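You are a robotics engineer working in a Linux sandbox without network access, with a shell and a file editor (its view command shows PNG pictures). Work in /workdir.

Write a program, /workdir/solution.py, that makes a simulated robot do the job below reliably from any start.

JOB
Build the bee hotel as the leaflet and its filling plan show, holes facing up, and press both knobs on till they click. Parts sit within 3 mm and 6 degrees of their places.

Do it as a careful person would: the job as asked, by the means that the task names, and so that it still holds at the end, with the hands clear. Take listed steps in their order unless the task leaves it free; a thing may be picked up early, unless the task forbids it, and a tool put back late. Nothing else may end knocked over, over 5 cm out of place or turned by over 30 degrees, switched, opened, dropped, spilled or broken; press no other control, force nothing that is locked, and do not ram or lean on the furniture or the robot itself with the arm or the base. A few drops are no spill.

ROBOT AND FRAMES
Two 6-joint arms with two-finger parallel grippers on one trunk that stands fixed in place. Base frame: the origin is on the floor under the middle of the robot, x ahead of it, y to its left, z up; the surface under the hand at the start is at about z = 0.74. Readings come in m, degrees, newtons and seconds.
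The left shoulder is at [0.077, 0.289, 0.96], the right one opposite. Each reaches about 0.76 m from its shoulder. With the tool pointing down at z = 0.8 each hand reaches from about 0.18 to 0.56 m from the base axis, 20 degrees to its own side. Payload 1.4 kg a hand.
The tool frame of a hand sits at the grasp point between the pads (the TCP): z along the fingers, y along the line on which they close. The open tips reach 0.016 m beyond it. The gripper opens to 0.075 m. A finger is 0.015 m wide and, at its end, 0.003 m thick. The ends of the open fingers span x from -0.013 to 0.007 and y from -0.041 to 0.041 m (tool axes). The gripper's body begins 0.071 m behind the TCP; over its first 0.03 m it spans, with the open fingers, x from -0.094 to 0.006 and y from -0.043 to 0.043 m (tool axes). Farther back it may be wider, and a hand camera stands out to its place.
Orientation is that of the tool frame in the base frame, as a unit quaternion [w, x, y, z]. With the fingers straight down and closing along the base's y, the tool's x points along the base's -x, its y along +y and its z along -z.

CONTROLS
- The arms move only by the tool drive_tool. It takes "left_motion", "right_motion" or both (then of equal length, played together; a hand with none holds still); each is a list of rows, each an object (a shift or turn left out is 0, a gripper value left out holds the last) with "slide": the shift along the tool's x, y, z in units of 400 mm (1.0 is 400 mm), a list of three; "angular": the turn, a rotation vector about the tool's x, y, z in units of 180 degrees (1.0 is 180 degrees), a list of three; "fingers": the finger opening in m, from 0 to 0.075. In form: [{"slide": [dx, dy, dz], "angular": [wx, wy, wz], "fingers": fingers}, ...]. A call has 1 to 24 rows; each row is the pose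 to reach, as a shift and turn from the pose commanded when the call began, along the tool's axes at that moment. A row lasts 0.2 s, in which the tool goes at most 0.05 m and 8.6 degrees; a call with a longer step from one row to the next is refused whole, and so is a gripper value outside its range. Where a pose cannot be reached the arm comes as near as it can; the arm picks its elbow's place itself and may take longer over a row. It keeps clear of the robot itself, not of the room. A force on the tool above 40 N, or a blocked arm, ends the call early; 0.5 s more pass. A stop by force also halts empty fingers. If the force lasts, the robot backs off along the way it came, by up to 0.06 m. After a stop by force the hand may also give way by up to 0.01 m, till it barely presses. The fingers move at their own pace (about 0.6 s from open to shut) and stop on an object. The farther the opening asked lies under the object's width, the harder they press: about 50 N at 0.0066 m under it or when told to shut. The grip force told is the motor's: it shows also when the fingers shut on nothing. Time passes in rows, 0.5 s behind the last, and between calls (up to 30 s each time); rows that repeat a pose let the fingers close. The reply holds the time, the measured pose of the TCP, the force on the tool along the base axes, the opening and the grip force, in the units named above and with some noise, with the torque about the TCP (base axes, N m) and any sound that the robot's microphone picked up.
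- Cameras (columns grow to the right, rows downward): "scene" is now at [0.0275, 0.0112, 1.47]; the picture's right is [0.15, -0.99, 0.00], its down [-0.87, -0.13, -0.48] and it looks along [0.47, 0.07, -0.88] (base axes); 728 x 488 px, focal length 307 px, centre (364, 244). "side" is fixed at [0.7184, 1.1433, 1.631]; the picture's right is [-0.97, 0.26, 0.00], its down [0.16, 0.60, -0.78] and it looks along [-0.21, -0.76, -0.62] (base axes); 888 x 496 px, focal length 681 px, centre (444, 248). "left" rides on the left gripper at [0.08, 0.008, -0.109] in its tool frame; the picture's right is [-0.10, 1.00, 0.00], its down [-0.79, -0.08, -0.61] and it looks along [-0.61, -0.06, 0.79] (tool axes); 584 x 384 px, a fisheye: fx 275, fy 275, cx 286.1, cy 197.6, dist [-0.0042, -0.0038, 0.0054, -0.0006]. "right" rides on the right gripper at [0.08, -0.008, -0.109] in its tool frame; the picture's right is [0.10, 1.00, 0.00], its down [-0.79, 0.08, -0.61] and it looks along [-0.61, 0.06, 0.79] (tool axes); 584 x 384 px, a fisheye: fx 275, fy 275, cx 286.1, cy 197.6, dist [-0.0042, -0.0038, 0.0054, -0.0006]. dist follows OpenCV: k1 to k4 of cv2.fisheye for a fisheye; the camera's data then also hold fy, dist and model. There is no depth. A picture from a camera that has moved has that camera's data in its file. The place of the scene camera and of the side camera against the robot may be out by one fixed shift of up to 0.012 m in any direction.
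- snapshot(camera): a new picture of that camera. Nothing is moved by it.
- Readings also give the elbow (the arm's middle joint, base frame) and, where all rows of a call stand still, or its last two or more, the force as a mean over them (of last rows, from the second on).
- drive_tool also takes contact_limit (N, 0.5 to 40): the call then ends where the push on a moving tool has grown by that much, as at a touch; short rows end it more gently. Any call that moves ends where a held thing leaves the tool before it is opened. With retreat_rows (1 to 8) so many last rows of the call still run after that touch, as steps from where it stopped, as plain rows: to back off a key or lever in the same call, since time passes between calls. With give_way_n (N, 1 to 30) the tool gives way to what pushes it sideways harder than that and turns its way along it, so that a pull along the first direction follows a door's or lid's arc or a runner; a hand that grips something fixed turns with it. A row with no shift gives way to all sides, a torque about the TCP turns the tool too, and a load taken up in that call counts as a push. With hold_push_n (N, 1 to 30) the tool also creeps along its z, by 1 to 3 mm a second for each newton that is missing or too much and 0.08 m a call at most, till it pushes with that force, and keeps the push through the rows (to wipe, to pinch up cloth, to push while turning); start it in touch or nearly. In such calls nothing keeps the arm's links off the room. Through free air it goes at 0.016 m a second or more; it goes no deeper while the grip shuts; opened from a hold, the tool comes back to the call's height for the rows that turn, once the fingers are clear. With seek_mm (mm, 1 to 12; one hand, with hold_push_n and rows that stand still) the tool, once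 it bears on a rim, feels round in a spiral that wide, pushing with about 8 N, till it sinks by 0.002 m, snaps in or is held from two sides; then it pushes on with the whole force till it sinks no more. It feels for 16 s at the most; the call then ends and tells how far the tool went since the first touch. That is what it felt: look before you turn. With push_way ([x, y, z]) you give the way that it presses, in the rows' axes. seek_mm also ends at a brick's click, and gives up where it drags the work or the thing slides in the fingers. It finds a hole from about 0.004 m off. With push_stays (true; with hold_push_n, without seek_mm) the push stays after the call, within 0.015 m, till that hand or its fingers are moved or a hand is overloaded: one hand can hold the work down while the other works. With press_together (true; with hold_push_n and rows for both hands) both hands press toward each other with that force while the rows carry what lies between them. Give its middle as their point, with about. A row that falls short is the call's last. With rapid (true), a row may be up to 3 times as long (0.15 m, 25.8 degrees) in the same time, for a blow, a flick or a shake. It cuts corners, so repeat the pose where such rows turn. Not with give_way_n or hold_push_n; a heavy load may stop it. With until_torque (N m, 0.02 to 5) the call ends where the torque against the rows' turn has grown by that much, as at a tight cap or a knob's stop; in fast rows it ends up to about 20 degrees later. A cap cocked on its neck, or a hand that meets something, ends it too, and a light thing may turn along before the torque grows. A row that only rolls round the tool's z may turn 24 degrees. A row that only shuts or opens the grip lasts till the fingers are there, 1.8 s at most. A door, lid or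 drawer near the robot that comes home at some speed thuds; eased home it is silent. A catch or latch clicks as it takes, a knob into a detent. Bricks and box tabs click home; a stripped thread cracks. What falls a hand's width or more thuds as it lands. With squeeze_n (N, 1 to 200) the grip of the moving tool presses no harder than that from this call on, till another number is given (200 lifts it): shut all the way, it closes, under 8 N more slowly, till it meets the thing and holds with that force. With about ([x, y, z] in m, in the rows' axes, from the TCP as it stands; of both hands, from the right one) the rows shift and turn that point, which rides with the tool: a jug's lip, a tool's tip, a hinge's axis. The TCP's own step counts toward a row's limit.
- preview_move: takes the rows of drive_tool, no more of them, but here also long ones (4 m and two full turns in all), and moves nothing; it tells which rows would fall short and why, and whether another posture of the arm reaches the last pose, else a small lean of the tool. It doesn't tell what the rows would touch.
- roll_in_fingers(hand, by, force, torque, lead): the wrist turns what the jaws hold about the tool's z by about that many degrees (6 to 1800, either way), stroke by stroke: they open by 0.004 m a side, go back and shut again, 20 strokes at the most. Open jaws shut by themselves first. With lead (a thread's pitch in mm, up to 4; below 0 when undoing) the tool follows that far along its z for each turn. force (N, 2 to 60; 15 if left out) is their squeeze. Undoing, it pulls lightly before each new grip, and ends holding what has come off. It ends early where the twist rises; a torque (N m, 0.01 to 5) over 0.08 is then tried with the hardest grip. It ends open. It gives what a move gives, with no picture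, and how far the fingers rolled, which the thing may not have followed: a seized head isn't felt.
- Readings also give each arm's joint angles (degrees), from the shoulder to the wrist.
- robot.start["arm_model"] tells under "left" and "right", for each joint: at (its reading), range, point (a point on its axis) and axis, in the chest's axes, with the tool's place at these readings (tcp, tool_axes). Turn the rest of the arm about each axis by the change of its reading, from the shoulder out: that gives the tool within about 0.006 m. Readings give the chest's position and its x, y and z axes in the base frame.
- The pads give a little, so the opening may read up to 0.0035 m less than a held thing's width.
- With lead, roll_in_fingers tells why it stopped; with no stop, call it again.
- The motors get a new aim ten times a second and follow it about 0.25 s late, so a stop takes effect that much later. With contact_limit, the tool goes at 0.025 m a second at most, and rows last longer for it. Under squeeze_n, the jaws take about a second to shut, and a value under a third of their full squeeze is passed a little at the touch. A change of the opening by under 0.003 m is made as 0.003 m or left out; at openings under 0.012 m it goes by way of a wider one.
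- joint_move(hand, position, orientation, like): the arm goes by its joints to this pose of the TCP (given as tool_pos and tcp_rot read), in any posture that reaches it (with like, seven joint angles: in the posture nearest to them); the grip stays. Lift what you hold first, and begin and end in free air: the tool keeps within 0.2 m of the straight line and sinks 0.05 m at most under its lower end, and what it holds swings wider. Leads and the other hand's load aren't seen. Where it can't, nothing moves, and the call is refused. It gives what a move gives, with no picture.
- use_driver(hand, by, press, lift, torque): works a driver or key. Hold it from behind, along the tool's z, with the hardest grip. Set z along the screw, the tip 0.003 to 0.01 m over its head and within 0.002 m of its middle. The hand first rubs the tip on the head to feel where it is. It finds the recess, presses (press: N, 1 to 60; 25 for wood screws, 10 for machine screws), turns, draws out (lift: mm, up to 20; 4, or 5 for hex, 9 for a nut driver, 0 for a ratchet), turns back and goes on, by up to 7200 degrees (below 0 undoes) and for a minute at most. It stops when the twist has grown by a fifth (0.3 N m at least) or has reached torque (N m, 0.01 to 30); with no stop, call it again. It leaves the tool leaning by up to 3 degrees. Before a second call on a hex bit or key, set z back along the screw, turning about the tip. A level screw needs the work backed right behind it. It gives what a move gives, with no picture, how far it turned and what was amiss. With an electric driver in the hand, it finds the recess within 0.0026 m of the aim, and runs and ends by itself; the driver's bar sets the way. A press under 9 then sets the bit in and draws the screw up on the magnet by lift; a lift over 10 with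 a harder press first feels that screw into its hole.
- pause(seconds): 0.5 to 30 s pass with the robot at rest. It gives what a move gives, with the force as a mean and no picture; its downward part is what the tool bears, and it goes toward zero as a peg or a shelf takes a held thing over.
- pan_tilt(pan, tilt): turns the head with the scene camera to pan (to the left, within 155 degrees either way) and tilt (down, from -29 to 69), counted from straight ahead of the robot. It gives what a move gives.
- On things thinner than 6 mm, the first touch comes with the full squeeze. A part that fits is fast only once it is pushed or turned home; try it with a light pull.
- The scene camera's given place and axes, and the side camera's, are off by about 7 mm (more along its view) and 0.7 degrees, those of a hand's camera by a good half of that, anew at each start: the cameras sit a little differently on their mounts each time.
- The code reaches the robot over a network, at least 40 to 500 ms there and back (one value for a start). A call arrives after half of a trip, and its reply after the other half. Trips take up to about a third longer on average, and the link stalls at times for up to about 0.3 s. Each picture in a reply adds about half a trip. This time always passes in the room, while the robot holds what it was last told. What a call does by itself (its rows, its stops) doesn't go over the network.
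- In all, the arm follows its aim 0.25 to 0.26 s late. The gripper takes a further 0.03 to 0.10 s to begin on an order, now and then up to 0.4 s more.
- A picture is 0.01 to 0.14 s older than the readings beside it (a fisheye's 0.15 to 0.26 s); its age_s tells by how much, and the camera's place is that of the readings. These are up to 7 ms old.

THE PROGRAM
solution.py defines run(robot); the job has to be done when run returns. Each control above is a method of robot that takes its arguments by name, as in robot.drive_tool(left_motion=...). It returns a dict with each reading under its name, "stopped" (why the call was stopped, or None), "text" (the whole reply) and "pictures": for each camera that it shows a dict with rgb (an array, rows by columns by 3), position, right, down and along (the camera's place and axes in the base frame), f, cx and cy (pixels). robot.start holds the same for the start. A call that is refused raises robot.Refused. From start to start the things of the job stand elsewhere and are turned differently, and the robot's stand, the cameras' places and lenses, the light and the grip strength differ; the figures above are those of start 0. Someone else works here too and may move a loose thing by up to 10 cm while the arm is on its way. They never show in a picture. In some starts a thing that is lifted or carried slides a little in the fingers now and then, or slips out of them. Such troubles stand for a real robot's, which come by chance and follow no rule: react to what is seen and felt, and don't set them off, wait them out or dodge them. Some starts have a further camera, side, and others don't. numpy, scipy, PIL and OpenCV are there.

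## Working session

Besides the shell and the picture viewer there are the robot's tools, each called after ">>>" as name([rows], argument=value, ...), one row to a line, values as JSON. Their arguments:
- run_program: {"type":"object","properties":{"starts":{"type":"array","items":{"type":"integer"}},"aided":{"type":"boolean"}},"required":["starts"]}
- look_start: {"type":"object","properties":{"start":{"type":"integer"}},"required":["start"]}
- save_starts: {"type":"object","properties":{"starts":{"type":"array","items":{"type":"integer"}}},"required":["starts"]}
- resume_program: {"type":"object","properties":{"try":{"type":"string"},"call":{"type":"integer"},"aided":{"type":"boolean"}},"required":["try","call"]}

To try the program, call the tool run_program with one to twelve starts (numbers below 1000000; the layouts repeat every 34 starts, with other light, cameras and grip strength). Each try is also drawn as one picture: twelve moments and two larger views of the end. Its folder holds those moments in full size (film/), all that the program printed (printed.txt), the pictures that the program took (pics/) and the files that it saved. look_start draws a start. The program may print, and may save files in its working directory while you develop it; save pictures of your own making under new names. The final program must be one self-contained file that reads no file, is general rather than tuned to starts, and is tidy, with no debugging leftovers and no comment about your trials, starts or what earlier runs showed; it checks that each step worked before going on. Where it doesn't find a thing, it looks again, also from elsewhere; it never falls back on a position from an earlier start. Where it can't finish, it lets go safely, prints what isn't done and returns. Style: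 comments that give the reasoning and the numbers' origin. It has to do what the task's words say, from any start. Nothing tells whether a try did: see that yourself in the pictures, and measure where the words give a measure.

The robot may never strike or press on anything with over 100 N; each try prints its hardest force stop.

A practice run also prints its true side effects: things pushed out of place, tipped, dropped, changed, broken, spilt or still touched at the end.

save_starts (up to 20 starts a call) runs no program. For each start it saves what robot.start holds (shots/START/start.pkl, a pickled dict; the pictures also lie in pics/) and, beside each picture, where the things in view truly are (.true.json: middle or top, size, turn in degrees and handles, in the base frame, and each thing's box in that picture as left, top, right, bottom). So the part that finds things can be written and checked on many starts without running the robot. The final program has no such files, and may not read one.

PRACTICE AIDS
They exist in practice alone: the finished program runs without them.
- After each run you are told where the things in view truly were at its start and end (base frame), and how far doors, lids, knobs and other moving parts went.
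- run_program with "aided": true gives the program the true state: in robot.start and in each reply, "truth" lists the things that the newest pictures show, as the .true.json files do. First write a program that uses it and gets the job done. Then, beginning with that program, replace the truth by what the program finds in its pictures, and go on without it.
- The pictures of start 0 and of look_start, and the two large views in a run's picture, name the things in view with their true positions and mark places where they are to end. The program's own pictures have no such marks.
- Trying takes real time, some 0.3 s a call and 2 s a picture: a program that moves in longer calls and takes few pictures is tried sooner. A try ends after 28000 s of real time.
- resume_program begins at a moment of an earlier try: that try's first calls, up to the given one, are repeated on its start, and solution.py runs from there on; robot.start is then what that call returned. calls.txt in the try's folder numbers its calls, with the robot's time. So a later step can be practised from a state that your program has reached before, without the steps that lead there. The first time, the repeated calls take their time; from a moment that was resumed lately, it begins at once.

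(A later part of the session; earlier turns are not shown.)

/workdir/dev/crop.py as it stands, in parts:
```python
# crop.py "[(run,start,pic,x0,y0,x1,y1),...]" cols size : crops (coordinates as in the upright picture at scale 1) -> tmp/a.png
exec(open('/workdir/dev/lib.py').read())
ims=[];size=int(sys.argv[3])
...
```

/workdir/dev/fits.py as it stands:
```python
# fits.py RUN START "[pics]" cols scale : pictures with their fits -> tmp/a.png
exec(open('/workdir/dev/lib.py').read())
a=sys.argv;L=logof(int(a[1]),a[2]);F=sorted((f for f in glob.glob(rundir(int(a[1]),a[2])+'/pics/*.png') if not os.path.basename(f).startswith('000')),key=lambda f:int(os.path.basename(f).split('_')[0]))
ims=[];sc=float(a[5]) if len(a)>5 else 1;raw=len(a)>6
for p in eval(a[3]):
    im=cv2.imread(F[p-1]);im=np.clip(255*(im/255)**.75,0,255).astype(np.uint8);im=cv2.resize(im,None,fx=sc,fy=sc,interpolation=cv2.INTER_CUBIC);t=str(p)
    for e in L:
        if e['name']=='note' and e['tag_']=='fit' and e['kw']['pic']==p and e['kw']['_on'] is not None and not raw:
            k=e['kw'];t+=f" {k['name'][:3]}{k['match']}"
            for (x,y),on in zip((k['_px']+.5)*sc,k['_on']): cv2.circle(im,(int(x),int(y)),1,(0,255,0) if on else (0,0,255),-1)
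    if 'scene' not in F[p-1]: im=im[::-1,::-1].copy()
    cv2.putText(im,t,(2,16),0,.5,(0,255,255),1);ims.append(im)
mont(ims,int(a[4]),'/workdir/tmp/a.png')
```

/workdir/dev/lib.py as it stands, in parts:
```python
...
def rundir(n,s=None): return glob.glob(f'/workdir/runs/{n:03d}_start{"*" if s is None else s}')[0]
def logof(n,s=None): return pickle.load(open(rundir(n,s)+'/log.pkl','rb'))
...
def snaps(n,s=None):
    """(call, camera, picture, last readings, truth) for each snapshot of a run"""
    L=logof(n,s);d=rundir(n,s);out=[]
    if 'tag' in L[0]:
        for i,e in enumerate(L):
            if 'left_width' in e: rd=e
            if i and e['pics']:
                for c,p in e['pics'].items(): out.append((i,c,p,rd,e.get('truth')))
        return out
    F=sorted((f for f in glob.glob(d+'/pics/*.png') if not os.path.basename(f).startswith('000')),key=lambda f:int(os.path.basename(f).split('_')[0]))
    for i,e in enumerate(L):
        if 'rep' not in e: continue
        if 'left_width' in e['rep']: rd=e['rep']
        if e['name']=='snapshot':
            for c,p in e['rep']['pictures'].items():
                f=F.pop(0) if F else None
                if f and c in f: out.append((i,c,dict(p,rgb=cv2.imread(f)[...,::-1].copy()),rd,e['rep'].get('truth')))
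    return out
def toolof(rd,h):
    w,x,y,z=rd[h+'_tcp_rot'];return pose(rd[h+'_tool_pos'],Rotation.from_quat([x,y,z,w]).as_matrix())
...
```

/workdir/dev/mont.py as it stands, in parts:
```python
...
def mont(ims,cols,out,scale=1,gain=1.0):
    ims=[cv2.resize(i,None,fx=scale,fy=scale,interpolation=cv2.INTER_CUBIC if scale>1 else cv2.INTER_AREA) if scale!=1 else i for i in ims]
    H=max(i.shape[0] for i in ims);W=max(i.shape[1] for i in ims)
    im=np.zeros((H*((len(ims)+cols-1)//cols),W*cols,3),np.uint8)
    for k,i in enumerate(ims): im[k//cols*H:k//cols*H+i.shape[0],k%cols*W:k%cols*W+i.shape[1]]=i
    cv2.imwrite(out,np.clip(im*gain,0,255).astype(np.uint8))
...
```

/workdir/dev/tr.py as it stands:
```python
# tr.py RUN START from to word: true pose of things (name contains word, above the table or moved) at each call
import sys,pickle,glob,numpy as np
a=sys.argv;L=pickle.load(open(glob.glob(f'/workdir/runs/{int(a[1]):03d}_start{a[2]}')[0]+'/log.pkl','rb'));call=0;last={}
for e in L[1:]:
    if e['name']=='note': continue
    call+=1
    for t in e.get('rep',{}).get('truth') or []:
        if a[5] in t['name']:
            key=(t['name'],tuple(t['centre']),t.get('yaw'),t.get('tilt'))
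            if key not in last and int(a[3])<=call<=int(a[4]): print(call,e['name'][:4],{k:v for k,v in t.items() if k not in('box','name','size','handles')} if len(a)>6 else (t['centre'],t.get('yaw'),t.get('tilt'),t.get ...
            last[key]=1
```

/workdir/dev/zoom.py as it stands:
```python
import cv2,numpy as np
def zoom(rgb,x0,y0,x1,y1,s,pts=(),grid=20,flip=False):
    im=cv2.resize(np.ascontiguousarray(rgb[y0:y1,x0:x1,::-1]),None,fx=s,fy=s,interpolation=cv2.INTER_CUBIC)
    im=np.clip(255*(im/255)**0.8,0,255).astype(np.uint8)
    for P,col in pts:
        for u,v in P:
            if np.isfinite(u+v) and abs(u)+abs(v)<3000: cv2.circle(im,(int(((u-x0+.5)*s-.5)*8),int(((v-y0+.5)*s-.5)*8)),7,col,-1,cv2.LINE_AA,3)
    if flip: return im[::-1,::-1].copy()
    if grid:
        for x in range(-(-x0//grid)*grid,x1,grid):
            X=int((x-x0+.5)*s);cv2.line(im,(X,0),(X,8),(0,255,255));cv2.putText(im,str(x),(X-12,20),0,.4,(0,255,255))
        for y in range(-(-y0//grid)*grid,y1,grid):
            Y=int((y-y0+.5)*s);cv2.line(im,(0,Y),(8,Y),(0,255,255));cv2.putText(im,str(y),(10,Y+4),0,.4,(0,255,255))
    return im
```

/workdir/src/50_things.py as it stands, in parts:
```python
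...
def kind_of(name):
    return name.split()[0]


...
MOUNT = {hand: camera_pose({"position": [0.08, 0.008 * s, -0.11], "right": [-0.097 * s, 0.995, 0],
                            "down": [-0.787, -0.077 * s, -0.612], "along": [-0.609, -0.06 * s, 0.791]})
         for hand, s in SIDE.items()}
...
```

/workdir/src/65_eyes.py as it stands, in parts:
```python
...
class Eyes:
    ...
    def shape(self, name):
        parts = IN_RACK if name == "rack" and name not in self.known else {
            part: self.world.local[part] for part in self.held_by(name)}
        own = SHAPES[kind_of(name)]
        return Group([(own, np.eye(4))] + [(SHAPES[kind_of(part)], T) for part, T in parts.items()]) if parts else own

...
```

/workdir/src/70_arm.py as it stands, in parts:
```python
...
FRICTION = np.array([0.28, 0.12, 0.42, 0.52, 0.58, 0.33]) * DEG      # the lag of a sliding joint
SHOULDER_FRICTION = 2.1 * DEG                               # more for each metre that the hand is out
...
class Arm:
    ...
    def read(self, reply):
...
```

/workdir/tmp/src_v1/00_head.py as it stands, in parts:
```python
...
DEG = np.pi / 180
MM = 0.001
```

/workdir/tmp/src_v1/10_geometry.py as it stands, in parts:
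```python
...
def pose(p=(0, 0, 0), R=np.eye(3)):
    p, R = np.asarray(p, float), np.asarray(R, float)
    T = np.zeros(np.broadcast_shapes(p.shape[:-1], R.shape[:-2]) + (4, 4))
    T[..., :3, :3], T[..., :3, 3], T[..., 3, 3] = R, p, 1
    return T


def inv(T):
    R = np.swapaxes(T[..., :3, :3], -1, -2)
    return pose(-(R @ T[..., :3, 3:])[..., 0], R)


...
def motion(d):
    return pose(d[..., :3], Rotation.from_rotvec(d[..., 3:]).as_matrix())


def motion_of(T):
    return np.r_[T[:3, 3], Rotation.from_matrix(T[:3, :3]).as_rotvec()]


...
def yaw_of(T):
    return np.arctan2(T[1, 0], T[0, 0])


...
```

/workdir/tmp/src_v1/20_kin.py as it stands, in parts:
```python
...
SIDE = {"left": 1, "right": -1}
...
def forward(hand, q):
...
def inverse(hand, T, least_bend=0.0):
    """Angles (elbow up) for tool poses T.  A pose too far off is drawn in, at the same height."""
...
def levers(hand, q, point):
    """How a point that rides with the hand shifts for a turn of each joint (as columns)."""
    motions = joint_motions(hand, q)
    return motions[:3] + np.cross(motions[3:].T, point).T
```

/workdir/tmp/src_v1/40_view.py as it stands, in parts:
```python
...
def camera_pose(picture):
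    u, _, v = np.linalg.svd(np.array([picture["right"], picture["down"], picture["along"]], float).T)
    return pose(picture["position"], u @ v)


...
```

View /workdir/tmp/a.png

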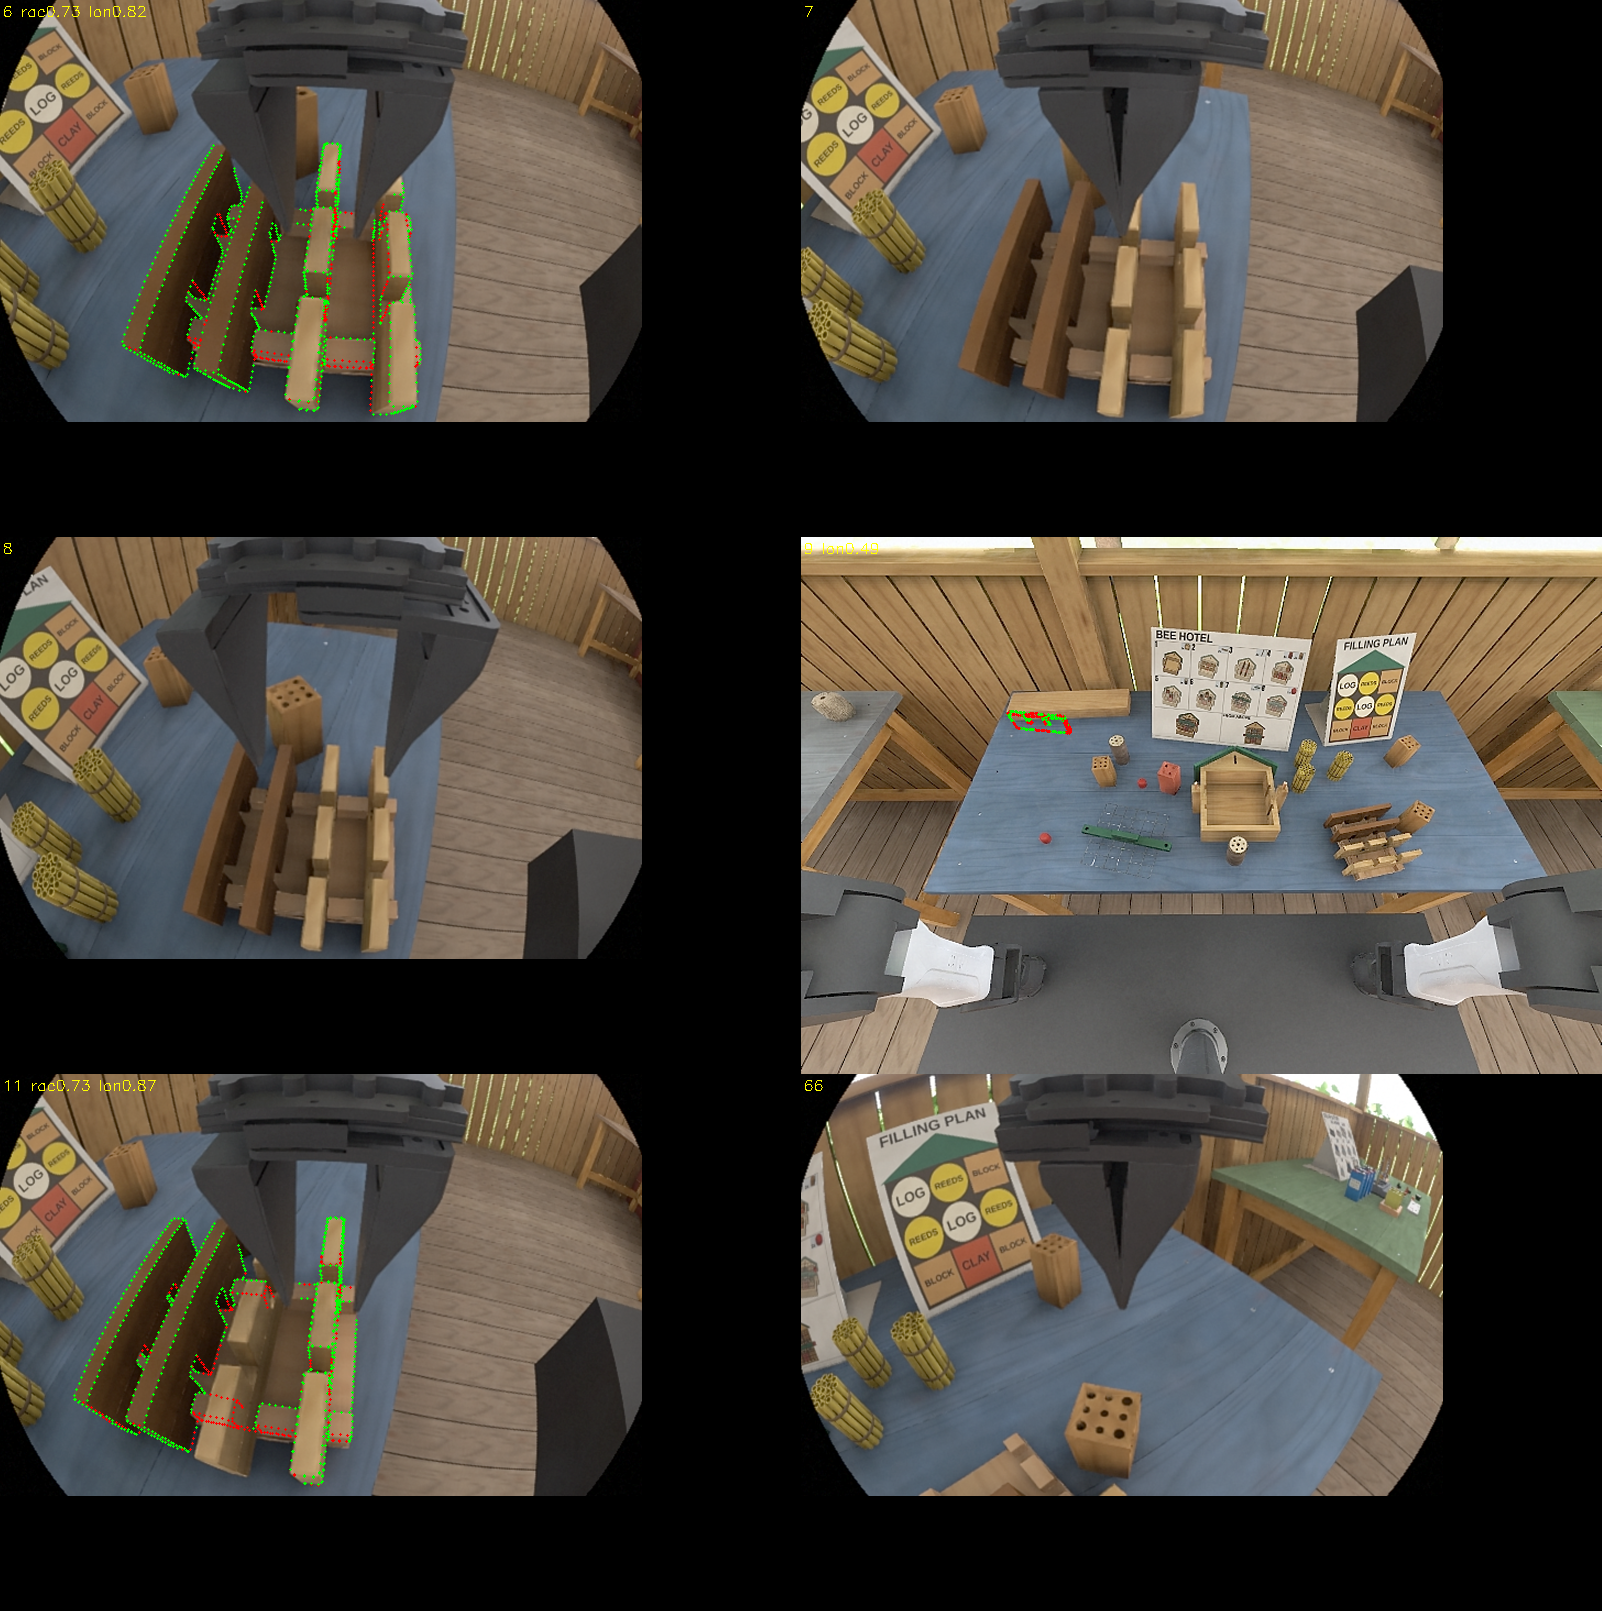

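```bash
cd /workdir && for s in 51 54 56 57 48; do python3 dev/show.py 13 $s | grep -v " at " | tail -4 | cut -c1-100; done; python3 dev/tr.py 13 51 360 370 knob; python3 - <<'EOF'
exec(open('/workdir/dev/lib.py').read())
ims=[]
for s,k in ((51,-2),(54,-2),(56,-2),(47,-2),(57,-2),(48,-2)):
    L=logof(13,s);F=sorted((f for f in glob.glob(rundir(13,s)+'/pics/*.png') if not os.path.basename(f).startswith('000')),key=lambda f:int(os.path.basename(f).split('_')[0]))
    p=len(F)+k+1;im=cv2.imread(F[p-1]);im=np.clip(255*(im/255)**.75,0,255).astype(np.uint8);sc=2;im=cv2.resize(im,None,fx=sc,fy=sc,interpolation=cv2.INTER_CUBIC);t=f'{s} {p}'
    for e in L:
        if e['name']=='note' and e['tag_']=='fit' and e['kw']['pic']==p and e['kw']['_on'] is not None:
            q=e['kw'];t+=f" {q['name'][:3]}{q['match']}"
            for (x,y),on in zip((q['_px']+.5)*sc,q['_on']): cv2.circle(im,(int(x),int(y)),1,(0,255,0) if on else (0,0,255),-1)
    im=im[::-1,::-1][280:768,340:840].copy();cv2.putText(im,t,(2,16),0,.5,(0,255,255),1);ims.append(im)
mont(ims,3,'tmp/a.png')
EOF
```

```text
362 grip knob 1 width=22.8 [0.7 -2.5 1.7 0.5 0.2 -0.1]
366 p105l knob1:0.88 house:0.75
368 p106l knob1:0.53
368 SETBACK knob 1 is not seen in the fingers
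386 p113l knob2:1.00 house:0.85
392 HEARD snap
394 p114l knob2:0.00
394 SETBACK knob 2 is not seen in the fingers
381 p111l knob1:1.00 house:0.73
386 HEARD snap
388 p112l knob1:0.00
388 SETBACK knob 1 is not seen in the fingers
320 p86r reeds1:0.77 house:0.84
322 p87r reeds1:0.84 house:0.83
328 p88r reeds1:0.53
328 SETBACK reeds 1 is not seen in the fingers
328 grip reeds 3 width=42.5 [3.5 -0.4 3.1 0.2 0.4 0.0]
332 p110r reeds3:0.88 house:0.75
334 p111r reeds3:0.80 house:0.22
334 SETBACK the house is not where it was
362 driv ([0.309, 0.463, 0.752], -40.0, 1, [0.74, 0.764])
363 driv ([0.307, 0.462, 0.899], -40.0, 1, [0.888, 0.911])
364 driv ([0.41, 0.008, 0.897], -54.0, 1, [0.886, 0.909])
365 driv ([0.409, 0.007, 0.897], -54.0, 1, [0.886, 0.909])
366 snap ([0.409, 0.006, 0.897], -54.0, 1, [0.886, 0.909])
367 driv ([0.408, 0.006, 0.89], -55.0, 1, [0.878, 0.902])
```

View /workdir/tmp/a.png

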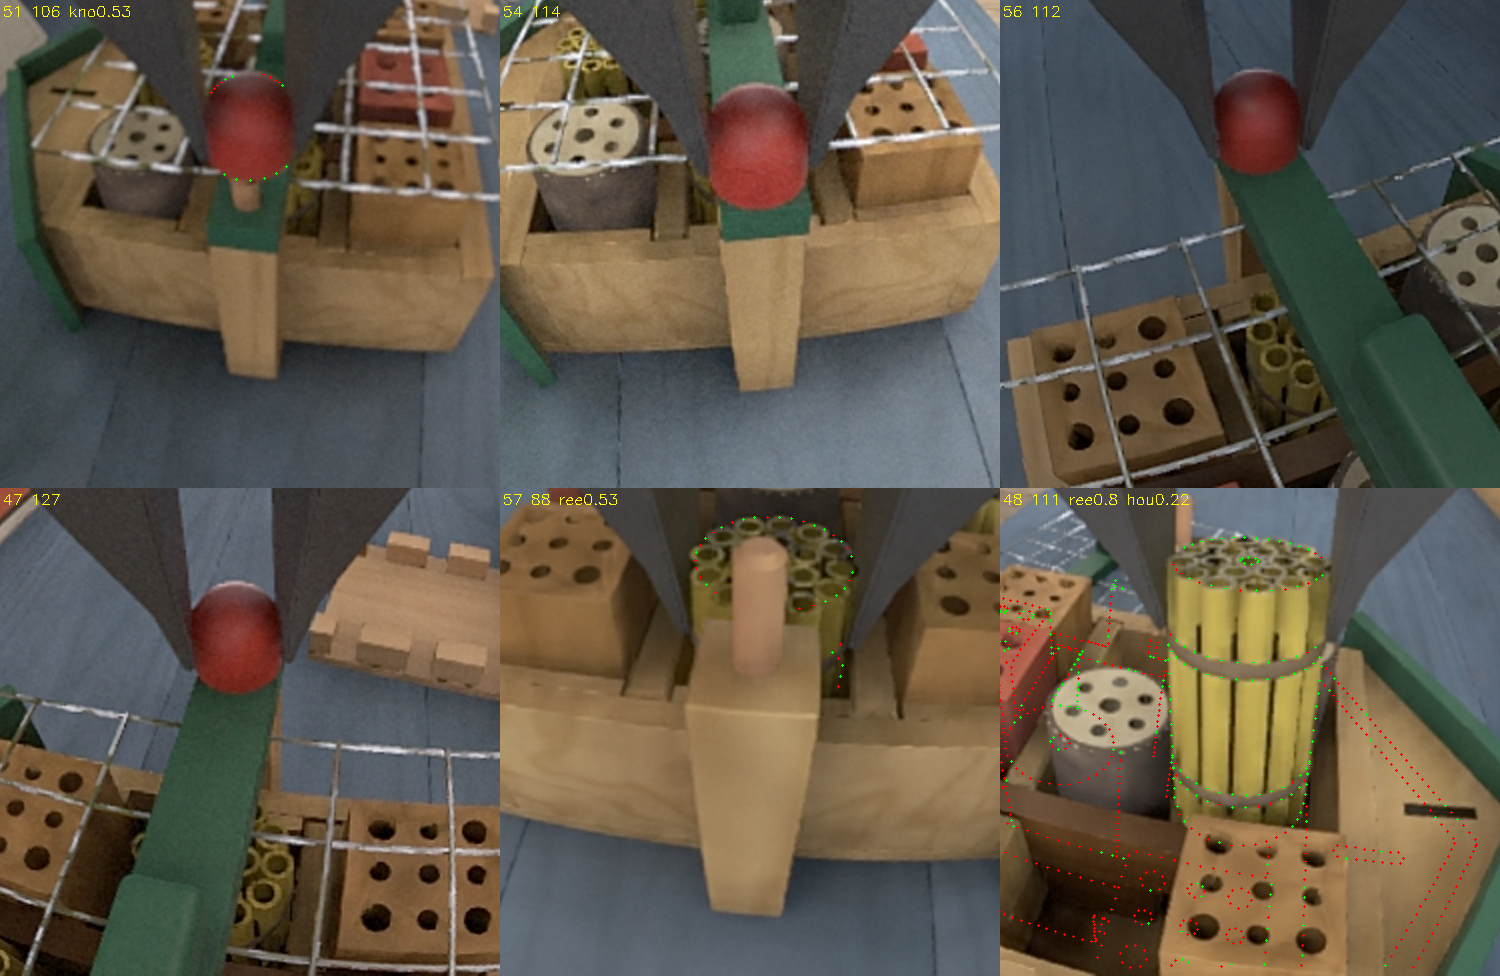

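```bash
cd /workdir && python3 dev/tr.py 13 48 328 336 reed; python3 - <<'EOF'
exec(open('/workdir/dev/lib.py').read())
L=logof(13,48);C=[e for e in L if e['name']!='note']
for c in range(329,336):
    r=C[c]['rep']
    if 'right_tool_pos' in r: print(c,C[c]['name'],r['right_tool_pos'],r['right_wrist_force'],r['right_torque'],(inverse('right',toolof(r,'right'))/DEG).round(1),r['right_joint angles'])
for e in L:
    if e['name']=='note' and e['tag_']=='state' and e['kw']['_pic'] in(109,110,111,112): w=e['kw']['_w'];print(e['kw']['_pic'],w['zero']['right']/DEG,w['local']['house'][:3,3],yaw_of(w['local']['house'])/DEG)
EOF
python3 dev/fits.py 13 48 "[110,111]" 2 1.25
```

```text
328 driv ([0.616, -0.303, 0.783], -76.0, 0, [0.74, 0.825])
329 driv ([0.613, -0.304, 0.926], -78.0, 0, [0.883, 0.968])
330 driv ([0.529, -0.096, 0.928], 11.0, 4, [0.884, 0.973])
331 driv ([0.527, -0.095, 0.926], 12.0, 4, [0.881, 0.97])
333 driv ([0.502, -0.106, 0.853], 11.0, 8, [0.807, 0.899])
334 snap ([0.504, -0.104, 0.856], 12.0, 8, [0.81, 0.903])
335 snap ([0.521, -0.097, 0.875], 12.0, 10, [0.828, 0.922])
329 drive_tool [0.6104, -0.3058, 0.9578] [7.5, 0.7, 2.1] [-0.02, -0.03, 0.05] [ -0.2  57.2 -63.8 -20.9  -0.4   2.8] [-0.3, 57.4, 0.0, 25.6, 69.4, 90.5, -2.8]
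330 drive_tool [0.5335, -0.1043, 0.9622] [6.6, 1.0, 2.3] [-0.12, 0.14, -0.04] [ 17.2  58.2 -67.8  -2.   29.9  71.7] [17.2, 58.3, 0.0, 22.0, 88.2, 60.1, -71.8]
331 drive_tool [0.5319, -0.1035, 0.9573] [-7.5, -0.9, -3.2] [0.0, -0.02, -0.1] [ 17.3  58.2 -66.7  -2.2  30.1  72.2] [17.3, 58.0, 0.0, 23.6, 87.6, 59.9, -72.2]
333 drive_tool [0.5183, -0.105, 0.9085] [-14.3, -4.8, -4.2] [0.09, -0.15, 0.07] [ 20.7  43.1 -28.4 -28.8  20.8  70.5] [20.7, 43.1, 0.0, 61.5, 61.3, 69.1, -70.6]
109 [ 1.869  -0.0952  0.0912 -3.7137  0.2828 -2.3326] [ 0.4673 -0.0834  0.7401] 1.8496742124796755
110 [ 1.9067 -0.129   0.1398 -3.7452  0.2634 -2.3458] [ 0.4673 -0.0834  0.7401] 1.8429815954776694
111 [ 1.9956 -0.1696  0.0788 -3.3994  0.     -2.4439] [ 0.4684 -0.0827  0.7401] 2.0304017826116714
112 [ 1.9951 -0.1675  0.0797 -3.4002  0.0001 -2.4469] [ 0.4684 -0.0827  0.7401] 2.030165671931578
```

View /workdir/tmp/a.png

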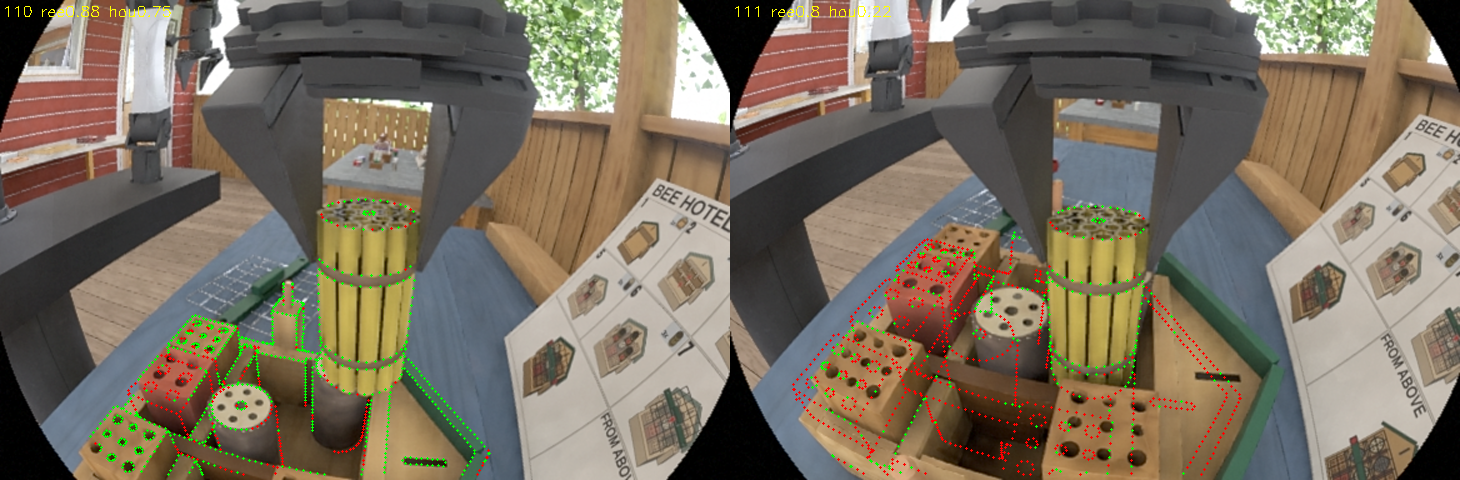

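```bash
cd /workdir && cat > tmp/lag.py <<'EOF'
exec(open('/workdir/dev/lib.py').read())
def moves(n,s):
    L=logof(n,s);aim={};out=[];held=None;mot={};late=[];phase=None
    for e in L:
        if e['name']=='note':
            if e['tag_']=='grip': held=kind_of(e['kw']['part'])
            if e['tag_'] in('placed','SETBACK'): held=None
            continue
        if 'rep' not in e: continue
        r=e['rep'];k=e['kw']
        if e['name']=='snapshot':
            h=k['camera']
            if h in SIDE:
                d=motion_of(inv(mot[h]@MOUNT[h])@camera_pose(r['pictures'][h]));late.append(d)
                if out and out[-1]['h']==h: out[-1]['snap']=True
            continue
        if 'left_width' in r: mot={h:toolof(r,h) for h in SIDE}
        if e['name']=='joint_move': w,x,y,z=k['orientation'];aim[k['hand']]=pose(k['position'],Rotation.from_quat([x,y,z,w]).as_matrix())
        if e['name']=='drive_tool':
            h=list(k)[0].split('_')[0]
            if h not in aim: continue
            rows=k[h+'_motion'];T=np.array([aim[h]]+[aim[h]@motion(np.r_[np.array(x['slide'])*.4,np.array(x['angular'])*np.pi]) for x in rows])
            aim[h]=T[-1]
            if r['stopped'] or 'out of reach' in r['text']: del aim[h];continue
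            Q=inverse(h,T);out.append(dict(h=h,Q=Q,m=inverse(h,mot[h]),held=held,snap=False,n=len(rows)))
    return out,np.array(late)
if __name__=='__main__':
  A={}
  for s in range(46,58):
    M,late=moves(13,s);A[s]=M;d=np.linalg.norm((late-np.median(late,0))[:,:3],axis=1)/MM
    line=f'{s} late>{(d>.5).sum()}/{len(d)} max {d.max():.1f} '
    for h in SIDE:
        S=[m for m in M if m['h']==h and m['snap'] and m['held'] is None and m['n']>3]
        if len(S)<8: continue
        f=[];sd=[]
        for j in range(6):
            x=np.array([(np.sign(m['Q'][-1,j]-m['Q'][-4,j]),abs(m['Q'][-1,j]-m['Q'][0,j]),m['Q'][-1,j]-m['m'][j],FRICTION[j]+(j==1)*SHOULDER_FRICTION*abs(levers(h,m['m'],forward(h,m['m'])[:3,3])[2,1])) for m in S]);x=x[x[:,1]>2.5*DEG]
            f.append(np.median(x[:,0]*x[:,2]/x[:,3]) if len(x) else 0);sd.append(np.std(x[:,0]*x[:,2]-f[-1]*x[:,3])/DEG if len(x) else 0)
        line+=f" {h[0]}{len(S)} {np.round(f,2)} sd{np.round(sd,2)}"
    print(line)
  pickle.dump(A,open('tmp/moves.pkl','wb'))
EOF
python3 tmp/lag.py
```

```text
46 late>7/15 max 2.1 
47 late>107/108 max 2.1  l23 [0.97 0.81 1.03 1.36 0.82 1.2 ] sd[0.08 0.26 0.23 0.23 0.22 0.16] r18 [0.81 0.69 0.75 0.8  0.91 0.78] sd[0.12 0.2  0.16 0.22 0.12 0.18]
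48 late>58/92 max 3.7  r38 [1.05 0.87 1.33 1.24 0.94 1.18] sd[0.11 0.55 0.86 0.59 0.12 0.16]
49 late>52/55 max 2.3  r12 [1.   0.83 0.59 0.81 1.01 0.91] sd[0.13 0.11 0.13 0.13 0.08 0.17]
50 late>20/27 max 2.3  r9 [0.96 0.79 1.08 0.56 0.58 1.68] sd[0.14 0.17 0.19 0.24 0.19 0.28]
51 late>91/91 max 2.6  l11 [0.77 0.8  1.07 0.78 1.05 1.93] sd[0.09 0.19 0.45 0.29 0.09 0.14] r19 [0.88 0.84 1.15 0.85 0.77 1.02] sd[0.15 0.22 0.26 0.22 0.23 0.22]
52 late>7/9 max 2.0 
53 late>43/52 max 3.3  r12 [0.8  0.54 1.31 1.33 0.85 1.24] sd[0.12 0.15 0.23 0.28 0.12 0.16]
54 late>69/98 max 2.2  l11 [0.82 0.83 0.76 0.86 0.93 1.54] sd[0.13 0.16 0.38 0.26 0.2  0.18] r22 [1.11 0.7  1.03 0.92 0.59 1.37] sd[0.09 0.15 0.23 0.18 0.11 0.15]
55 late>97/99 max 2.4  l13 [1.1  0.73 0.22 0.57 0.91 1.11] sd[0.1  0.31 0.48 0.82 0.05 0.11] r19 [1.07 0.82 0.87 0.94 0.72 0.85] sd[0.09 0.16 0.21 0.3  0.07 0.19]
56 late>96/96 max 1.9  l14 [1.   0.73 1.02 1.08 1.04 1.36] sd[0.11 0.17 0.27 0.24 0.1  0.14] r18 [0.92 0.69 1.28 1.39 1.1  1.49] sd[0.08 0.16 0.21 0.29 0.08 0.13]
57 late>68/76 max 1.8  r17 [1.17 0.91 0.91 1.32 0.6  1.28] sd[0.09 0.2  0.17 0.23 0.23 0.19]
```

```bash
cd /workdir && cat > tmp/lag2.py <<'EOF'
exec(open('/workdir/dev/lib.py').read())
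A=pickle.load(open('tmp/moves.pkl','rb'))
# free, empty-handed moves that came to rest (last step small)
rows=[]
for s,M in A.items():
    for h in SIDE:
        S=[m for m in M if m['h']==h and m['held'] is None and m['n']>5 and abs(m['Q'][-1]-m['Q'][-2]).max()<.6*DEG and abs(m['Q'][-1]-m['Q'][0]).max()>2*DEG]
        for m in S:
            Q=m['Q'];lv=levers(h,m['m'],forward(h,m['m'])[:3,3])[2]
            # way since the last reversal
            d=np.diff(Q,axis=0);sg=np.sign(d[-3:].sum(0));run=np.array([abs(Q[-1,j]-Q[:,j]*1)[(np.flatnonzero(d[:,j]*sg[j]<-1e-4).tolist() or [-1])[-1]+1] for j in range(6)])
            rows.append((s,h,sg,run,(Q[-1]-m['m'])/DEG,lv,m['m'],abs(d[-5:]).sum(0)/DEG))
print(len(rows))
for j in range(6):
    R=[r for r in rows if r[3][j]>(3.5 if j==1 else 2)*DEG and r[7][j]>.15]
    y=np.array([r[4][j] for r in R]);sg=np.array([r[2][j] for r in R]);lv=np.array([r[5][j] for r in R]);v=np.array([r[7][j] for r in R]);key=np.array([f'{r[0]}{r[1]}' for r in R]);q=np.array([r[6] for r in R])
    # gravity torque proxy: horizontal lever of the arm's mass
    X=np.c_[sg,sg*abs(lv),lv,np.ones(len(y)),sg*np.minimum(v,4)]
    ok=np.ones(len(y),bool)
    for _ in range(3): c=np.linalg.lstsq(X[ok],y[ok],rcond=None)[0];e=y-X@c;ok=abs(e)<3*e[ok].std()
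    G=(key[:,None]==np.unique(key)).astype(float)
    out=[]
    for Z in (G*sg[:,None],G,np.c_[G*sg[:,None],G]):
        k=np.linalg.lstsq(Z[ok],e[ok],rcond=None)[0];out.append(np.sqrt(((e-Z@k)[ok]**2).sum()/(ok.sum()-Z.shape[1])))
    print(j,len(y),(~ok).sum(),'fric,fric*lever,lever,const,speed',c.round(2),'sd %.3f'%e[ok].std(),'per-arm fric/const/both',np.round(out,3))
EOF
python3 tmp/lag2.py
```

```text
573
0 393 6 fric,fric*lever,lever,const,speed [        0.25 -46012821.88   7743621.47        -0.01         0.02] sd 0.128 per-arm fric/const/both [0.126 0.129 0.126]
1 488 9 fric,fric*lever,lever,const,speed [0.05 1.94 0.73 0.11 0.08] sd 0.170 per-arm fric/const/both [0.166 0.169 0.165]
2 398 16 fric,fric*lever,lever,const,speed [ 0.38 -0.02 -0.85 -0.26  0.17] sd 0.226 per-arm fric/const/both [0.218 0.218 0.215]
3 483 10 fric,fric*lever,lever,const,speed [0.46 1.02 0.88 0.01 0.08] sd 0.254 per-arm fric/const/both [0.243 0.239 0.234]
4 106 0 fric,fric*lever,lever,const,speed [ 0.38  2.32 -1.23 -0.02  0.22] sd 0.177 per-arm fric/const/both [0.172 0.164 0.158]
5 317 1 fric,fric*lever,lever,const,speed [ 0.32 30.66 -7.69  0.02  0.01] sd 0.191 per-arm fric/const/both [0.179 0.188 0.173]
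```

```bash
cd /workdir && ls && wc -l src/*.py dev/*.py && cat src/00_head.py src/10_geometry.py src/20_kin.py
```

```text
dev
pics
runs
shots
solution.py
src
start0
tmp
    14 src/00_head.py
    75 src/10_geometry.py
    76 src/20_kin.py
   157 src/30_shape.py
   146 src/40_view.py
   111 src/50_things.py
   113 src/55_find.py
    95 src/60_map.py
   186 src/65_eyes.py
   116 src/70_arm.py
   110 src/80_plan.py
   299 src/90_build.py
    37 dev/all0.py
    48 dev/base0.py
    28 dev/cam0.py
    50 dev/collect.py
    20 dev/collect2.py
     8 dev/crop.py
     8 dev/ed.py
   124 dev/fit0.py
    13 dev/fits.py
    13 dev/house0.py
    29 dev/kin0.py
    67 dev/lib.py
    17 dev/mont.py
     3 dev/opt.py
    39 dev/rec.py
    29 dev/replay.py
    28 dev/show.py
    11 dev/tr.py
    14 dev/zoom.py
  2084 total
"""Builds the bee hotel."""

import functools
import itertools

import cv2
import numpy as np
from scipy.spatial import ConvexHull
from scipy.spatial.transform import Rotation

DEG = np.pi / 180
MM = 0.001


# ---------------------------------------------------------------------------------------------
# Rigid motions.  A pose is a 4 x 4 matrix; a small motion is (shift, rotation vector).
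# ---------------------------------------------------------------------------------------------

def unit(v):
    v = np.asarray(v, float)
    return v / (np.linalg.norm(v, axis=-1, keepdims=True) + 1e-12)


def turn(axis, angle):
    """Rotation matrices about axis 0, 1 or 2, for one angle or an array of them."""
    c, s = np.cos(angle), np.sin(angle)
    i, j = (axis + 1) % 3, (axis + 2) % 3
    R = np.zeros(np.shape(angle) + (3, 3))
    R[..., axis, axis] = 1
    R[..., i, i], R[..., j, j], R[..., i, j], R[..., j, i] = c, c, -s, s
    return R


def pose(p=(0, 0, 0), R=np.eye(3)):
    p, R = np.asarray(p, float), np.asarray(R, float)
    T = np.zeros(np.broadcast_shapes(p.shape[:-1], R.shape[:-2]) + (4, 4))
    T[..., :3, :3], T[..., :3, 3], T[..., 3, 3] = R, p, 1
    return T


def inv(T):
    R = np.swapaxes(T[..., :3, :3], -1, -2)
    return pose(-(R @ T[..., :3, 3:])[..., 0], R)


def put(T, points):
    return np.asarray(points) @ np.swapaxes(T[..., :3, :3], -1, -2) + (
        T[..., None, :3, 3] if T.ndim > 2 else T[:3, 3])


def motion(d):
    return pose(d[..., :3], Rotation.from_rotvec(d[..., 3:]).as_matrix())


def motion_of(T):
    return np.r_[T[:3, 3], Rotation.from_matrix(T[:3, :3]).as_rotvec()]


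def blend(A, B, t):
    """The pose a fraction t of the straight way from A to B."""
    w = Rotation.from_matrix(B[:3, :3] @ A[:3, :3].T).as_rotvec()
    return pose(A[:3, 3] + t * (B[:3, 3] - A[:3, 3]), Rotation.from_rotvec(t * w).as_matrix() @ A[:3, :3])


def adjoint(T):
    """Carries a small motion along T's own axes over into the outer frame."""
    A = np.zeros((6, 6))
    A[:3, :3] = A[3:, 3:] = T[:3, :3]
    A[:3, 3:] = np.cross(T[:3, 3], T[:3, :3].T).T
    return A


def spread(shifts, turns):
    """The covariance for these deviations, in millimetres and degrees."""
    return np.diag(np.r_[np.broadcast_to(shifts, 3) * MM, np.broadcast_to(turns, 3) * DEG] ** 2)


def yaw_of(T):
    return np.arctan2(T[1, 0], T[0, 0])


def wrap(angle, period=2 * np.pi):
    return (angle + period / 2) % period - period / 2


def shifted(T, v):
    return pose(v) @ T


# ---------------------------------------------------------------------------------------------
# Kinematics.  Lengths and ranges are those of robot.start["arm_model"], turned to the posture
# "upper arm up, forearm ahead, fingers down", from which the six angles q are counted here:
# base yaw, three parallel pitches, a sideways swing of the wrist and the hand's roll.
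# ---------------------------------------------------------------------------------------------

SIDE = {"left": 1, "right": -1}
DOWN = np.diag([-1.0, 1.0, -1.0])               # the tool's axes with the fingers straight down
SHOULDER_OUT, UPPER_ARM, WRIST_DROP = 0.02, 0.264, 0.074
FOREARM = np.array([0.245, 0.0, 0.06])
WRIST_TO_TCP = np.array([-0.044, 0.0, -0.1663])
# The elbow is straight at -76 degrees; it is kept 12 degrees short of that.  The other ranges
# keep 4 degrees in hand for the lead that friction asks for.
Q_LOW = np.array([-140, -60, -64, -170, -80, -114]) * DEG
Q_HIGH = np.array([140, 110, 75, -5, 80, 114]) * DEG


def arm_base(hand):
    return np.array([0.06, 0.3 * SIDE[hand], 0.96])


def forward(hand, q):
    pitch = np.cumsum(q[..., 1:4], axis=-1)
    reach = (turn(1, pitch[..., 0])[..., 2] * UPPER_ARM + turn(1, pitch[..., 1]) @ FOREARM
             - turn(1, pitch[..., 2])[..., 2] * WRIST_DROP + [SHOULDER_OUT, 0, 0])
    yaw = turn(2, q[..., 0])
    R = yaw @ turn(1, pitch[..., 2]) @ turn(0, q[..., 4]) @ turn(2, q[..., 5])
    return pose(arm_base(hand) + (yaw @ reach[..., None])[..., 0] + R @ WRIST_TO_TCP, R @ DOWN)


def inverse(hand, T, least_bend=0.0):
    """Angles (elbow up) for tool poses T.  A pose too far off is drawn in, at the same height."""
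    R = T[..., :3, :3] @ DOWN
    wrist = T[..., :3, 3] - R @ WRIST_TO_TCP - arm_base(hand)
    yaw = np.arctan2(wrist[..., 1], wrist[..., 0])
    M = turn(2, -yaw) @ R
    pitch = np.arctan2(M[..., 0, 2], M[..., 2, 2])
    out = np.hypot(wrist[..., 0], wrist[..., 1]) - SHOULDER_OUT + WRIST_DROP * np.sin(pitch)
    up = wrist[..., 2] + WRIST_DROP * np.cos(pitch)
    fore = np.linalg.norm(FOREARM)
    longest = UPPER_ARM ** 2 + fore ** 2 + 2 * UPPER_ARM * fore * np.cos(least_bend)
    out = np.minimum(out, np.sqrt(np.maximum(longest - up ** 2, 0)))
    bend = np.arccos(np.clip((out ** 2 + up ** 2 - UPPER_ARM ** 2 - fore ** 2) / (2 * UPPER_ARM * fore), -1, 1))
    shoulder = np.arctan2(out, up) - np.arctan2(fore * np.sin(bend), UPPER_ARM + fore * np.cos(bend))
    elbow = bend - np.arctan2(FOREARM[0], FOREARM[2])
    return np.stack([yaw, shoulder, elbow, pitch - shoulder - elbow,
                     -np.arcsin(np.clip(M[..., 1, 2], -1, 1)), np.arctan2(M[..., 1, 0], M[..., 1, 1])], -1)


def nearest_angles(hand, T):
    """Angles for T where it can be reached; else the hand comes in, or swings forward, as it must."""
    return np.clip(inverse(hand, T, 14 * DEG), Q_LOW, Q_HIGH)


def slack(q):
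    """How far the angles are from the nearest end of their ranges; below 0 is out of reach."""
    return np.minimum(q - Q_LOW, Q_HIGH - q).min(-1)


def tool_turned(yaw, pitch):
    """Fingers down, turned by yaw, then swung forward (away from the hand's camera) by pitch."""
    return turn(2, yaw) @ turn(1, -np.asarray(pitch)) @ DOWN


def joint_motions(hand, q):
    """The small motion of the hand, in the base frame, for a turn of each joint (as columns)."""
    steps = forward(hand, q + 1e-6 * np.eye(6)) @ inv(forward(hand, q))
    return np.vstack([steps[:, :3, 3].T, steps[:, 2, 1], steps[:, 0, 2], steps[:, 1, 0]]) / 1e-6


def levers(hand, q, point):
    """How a point that rides with the hand shifts for a turn of each joint (as columns)."""
    motions = joint_motions(hand, q)
    return motions[:3] + np.cross(motions[3:].T, point).T
```

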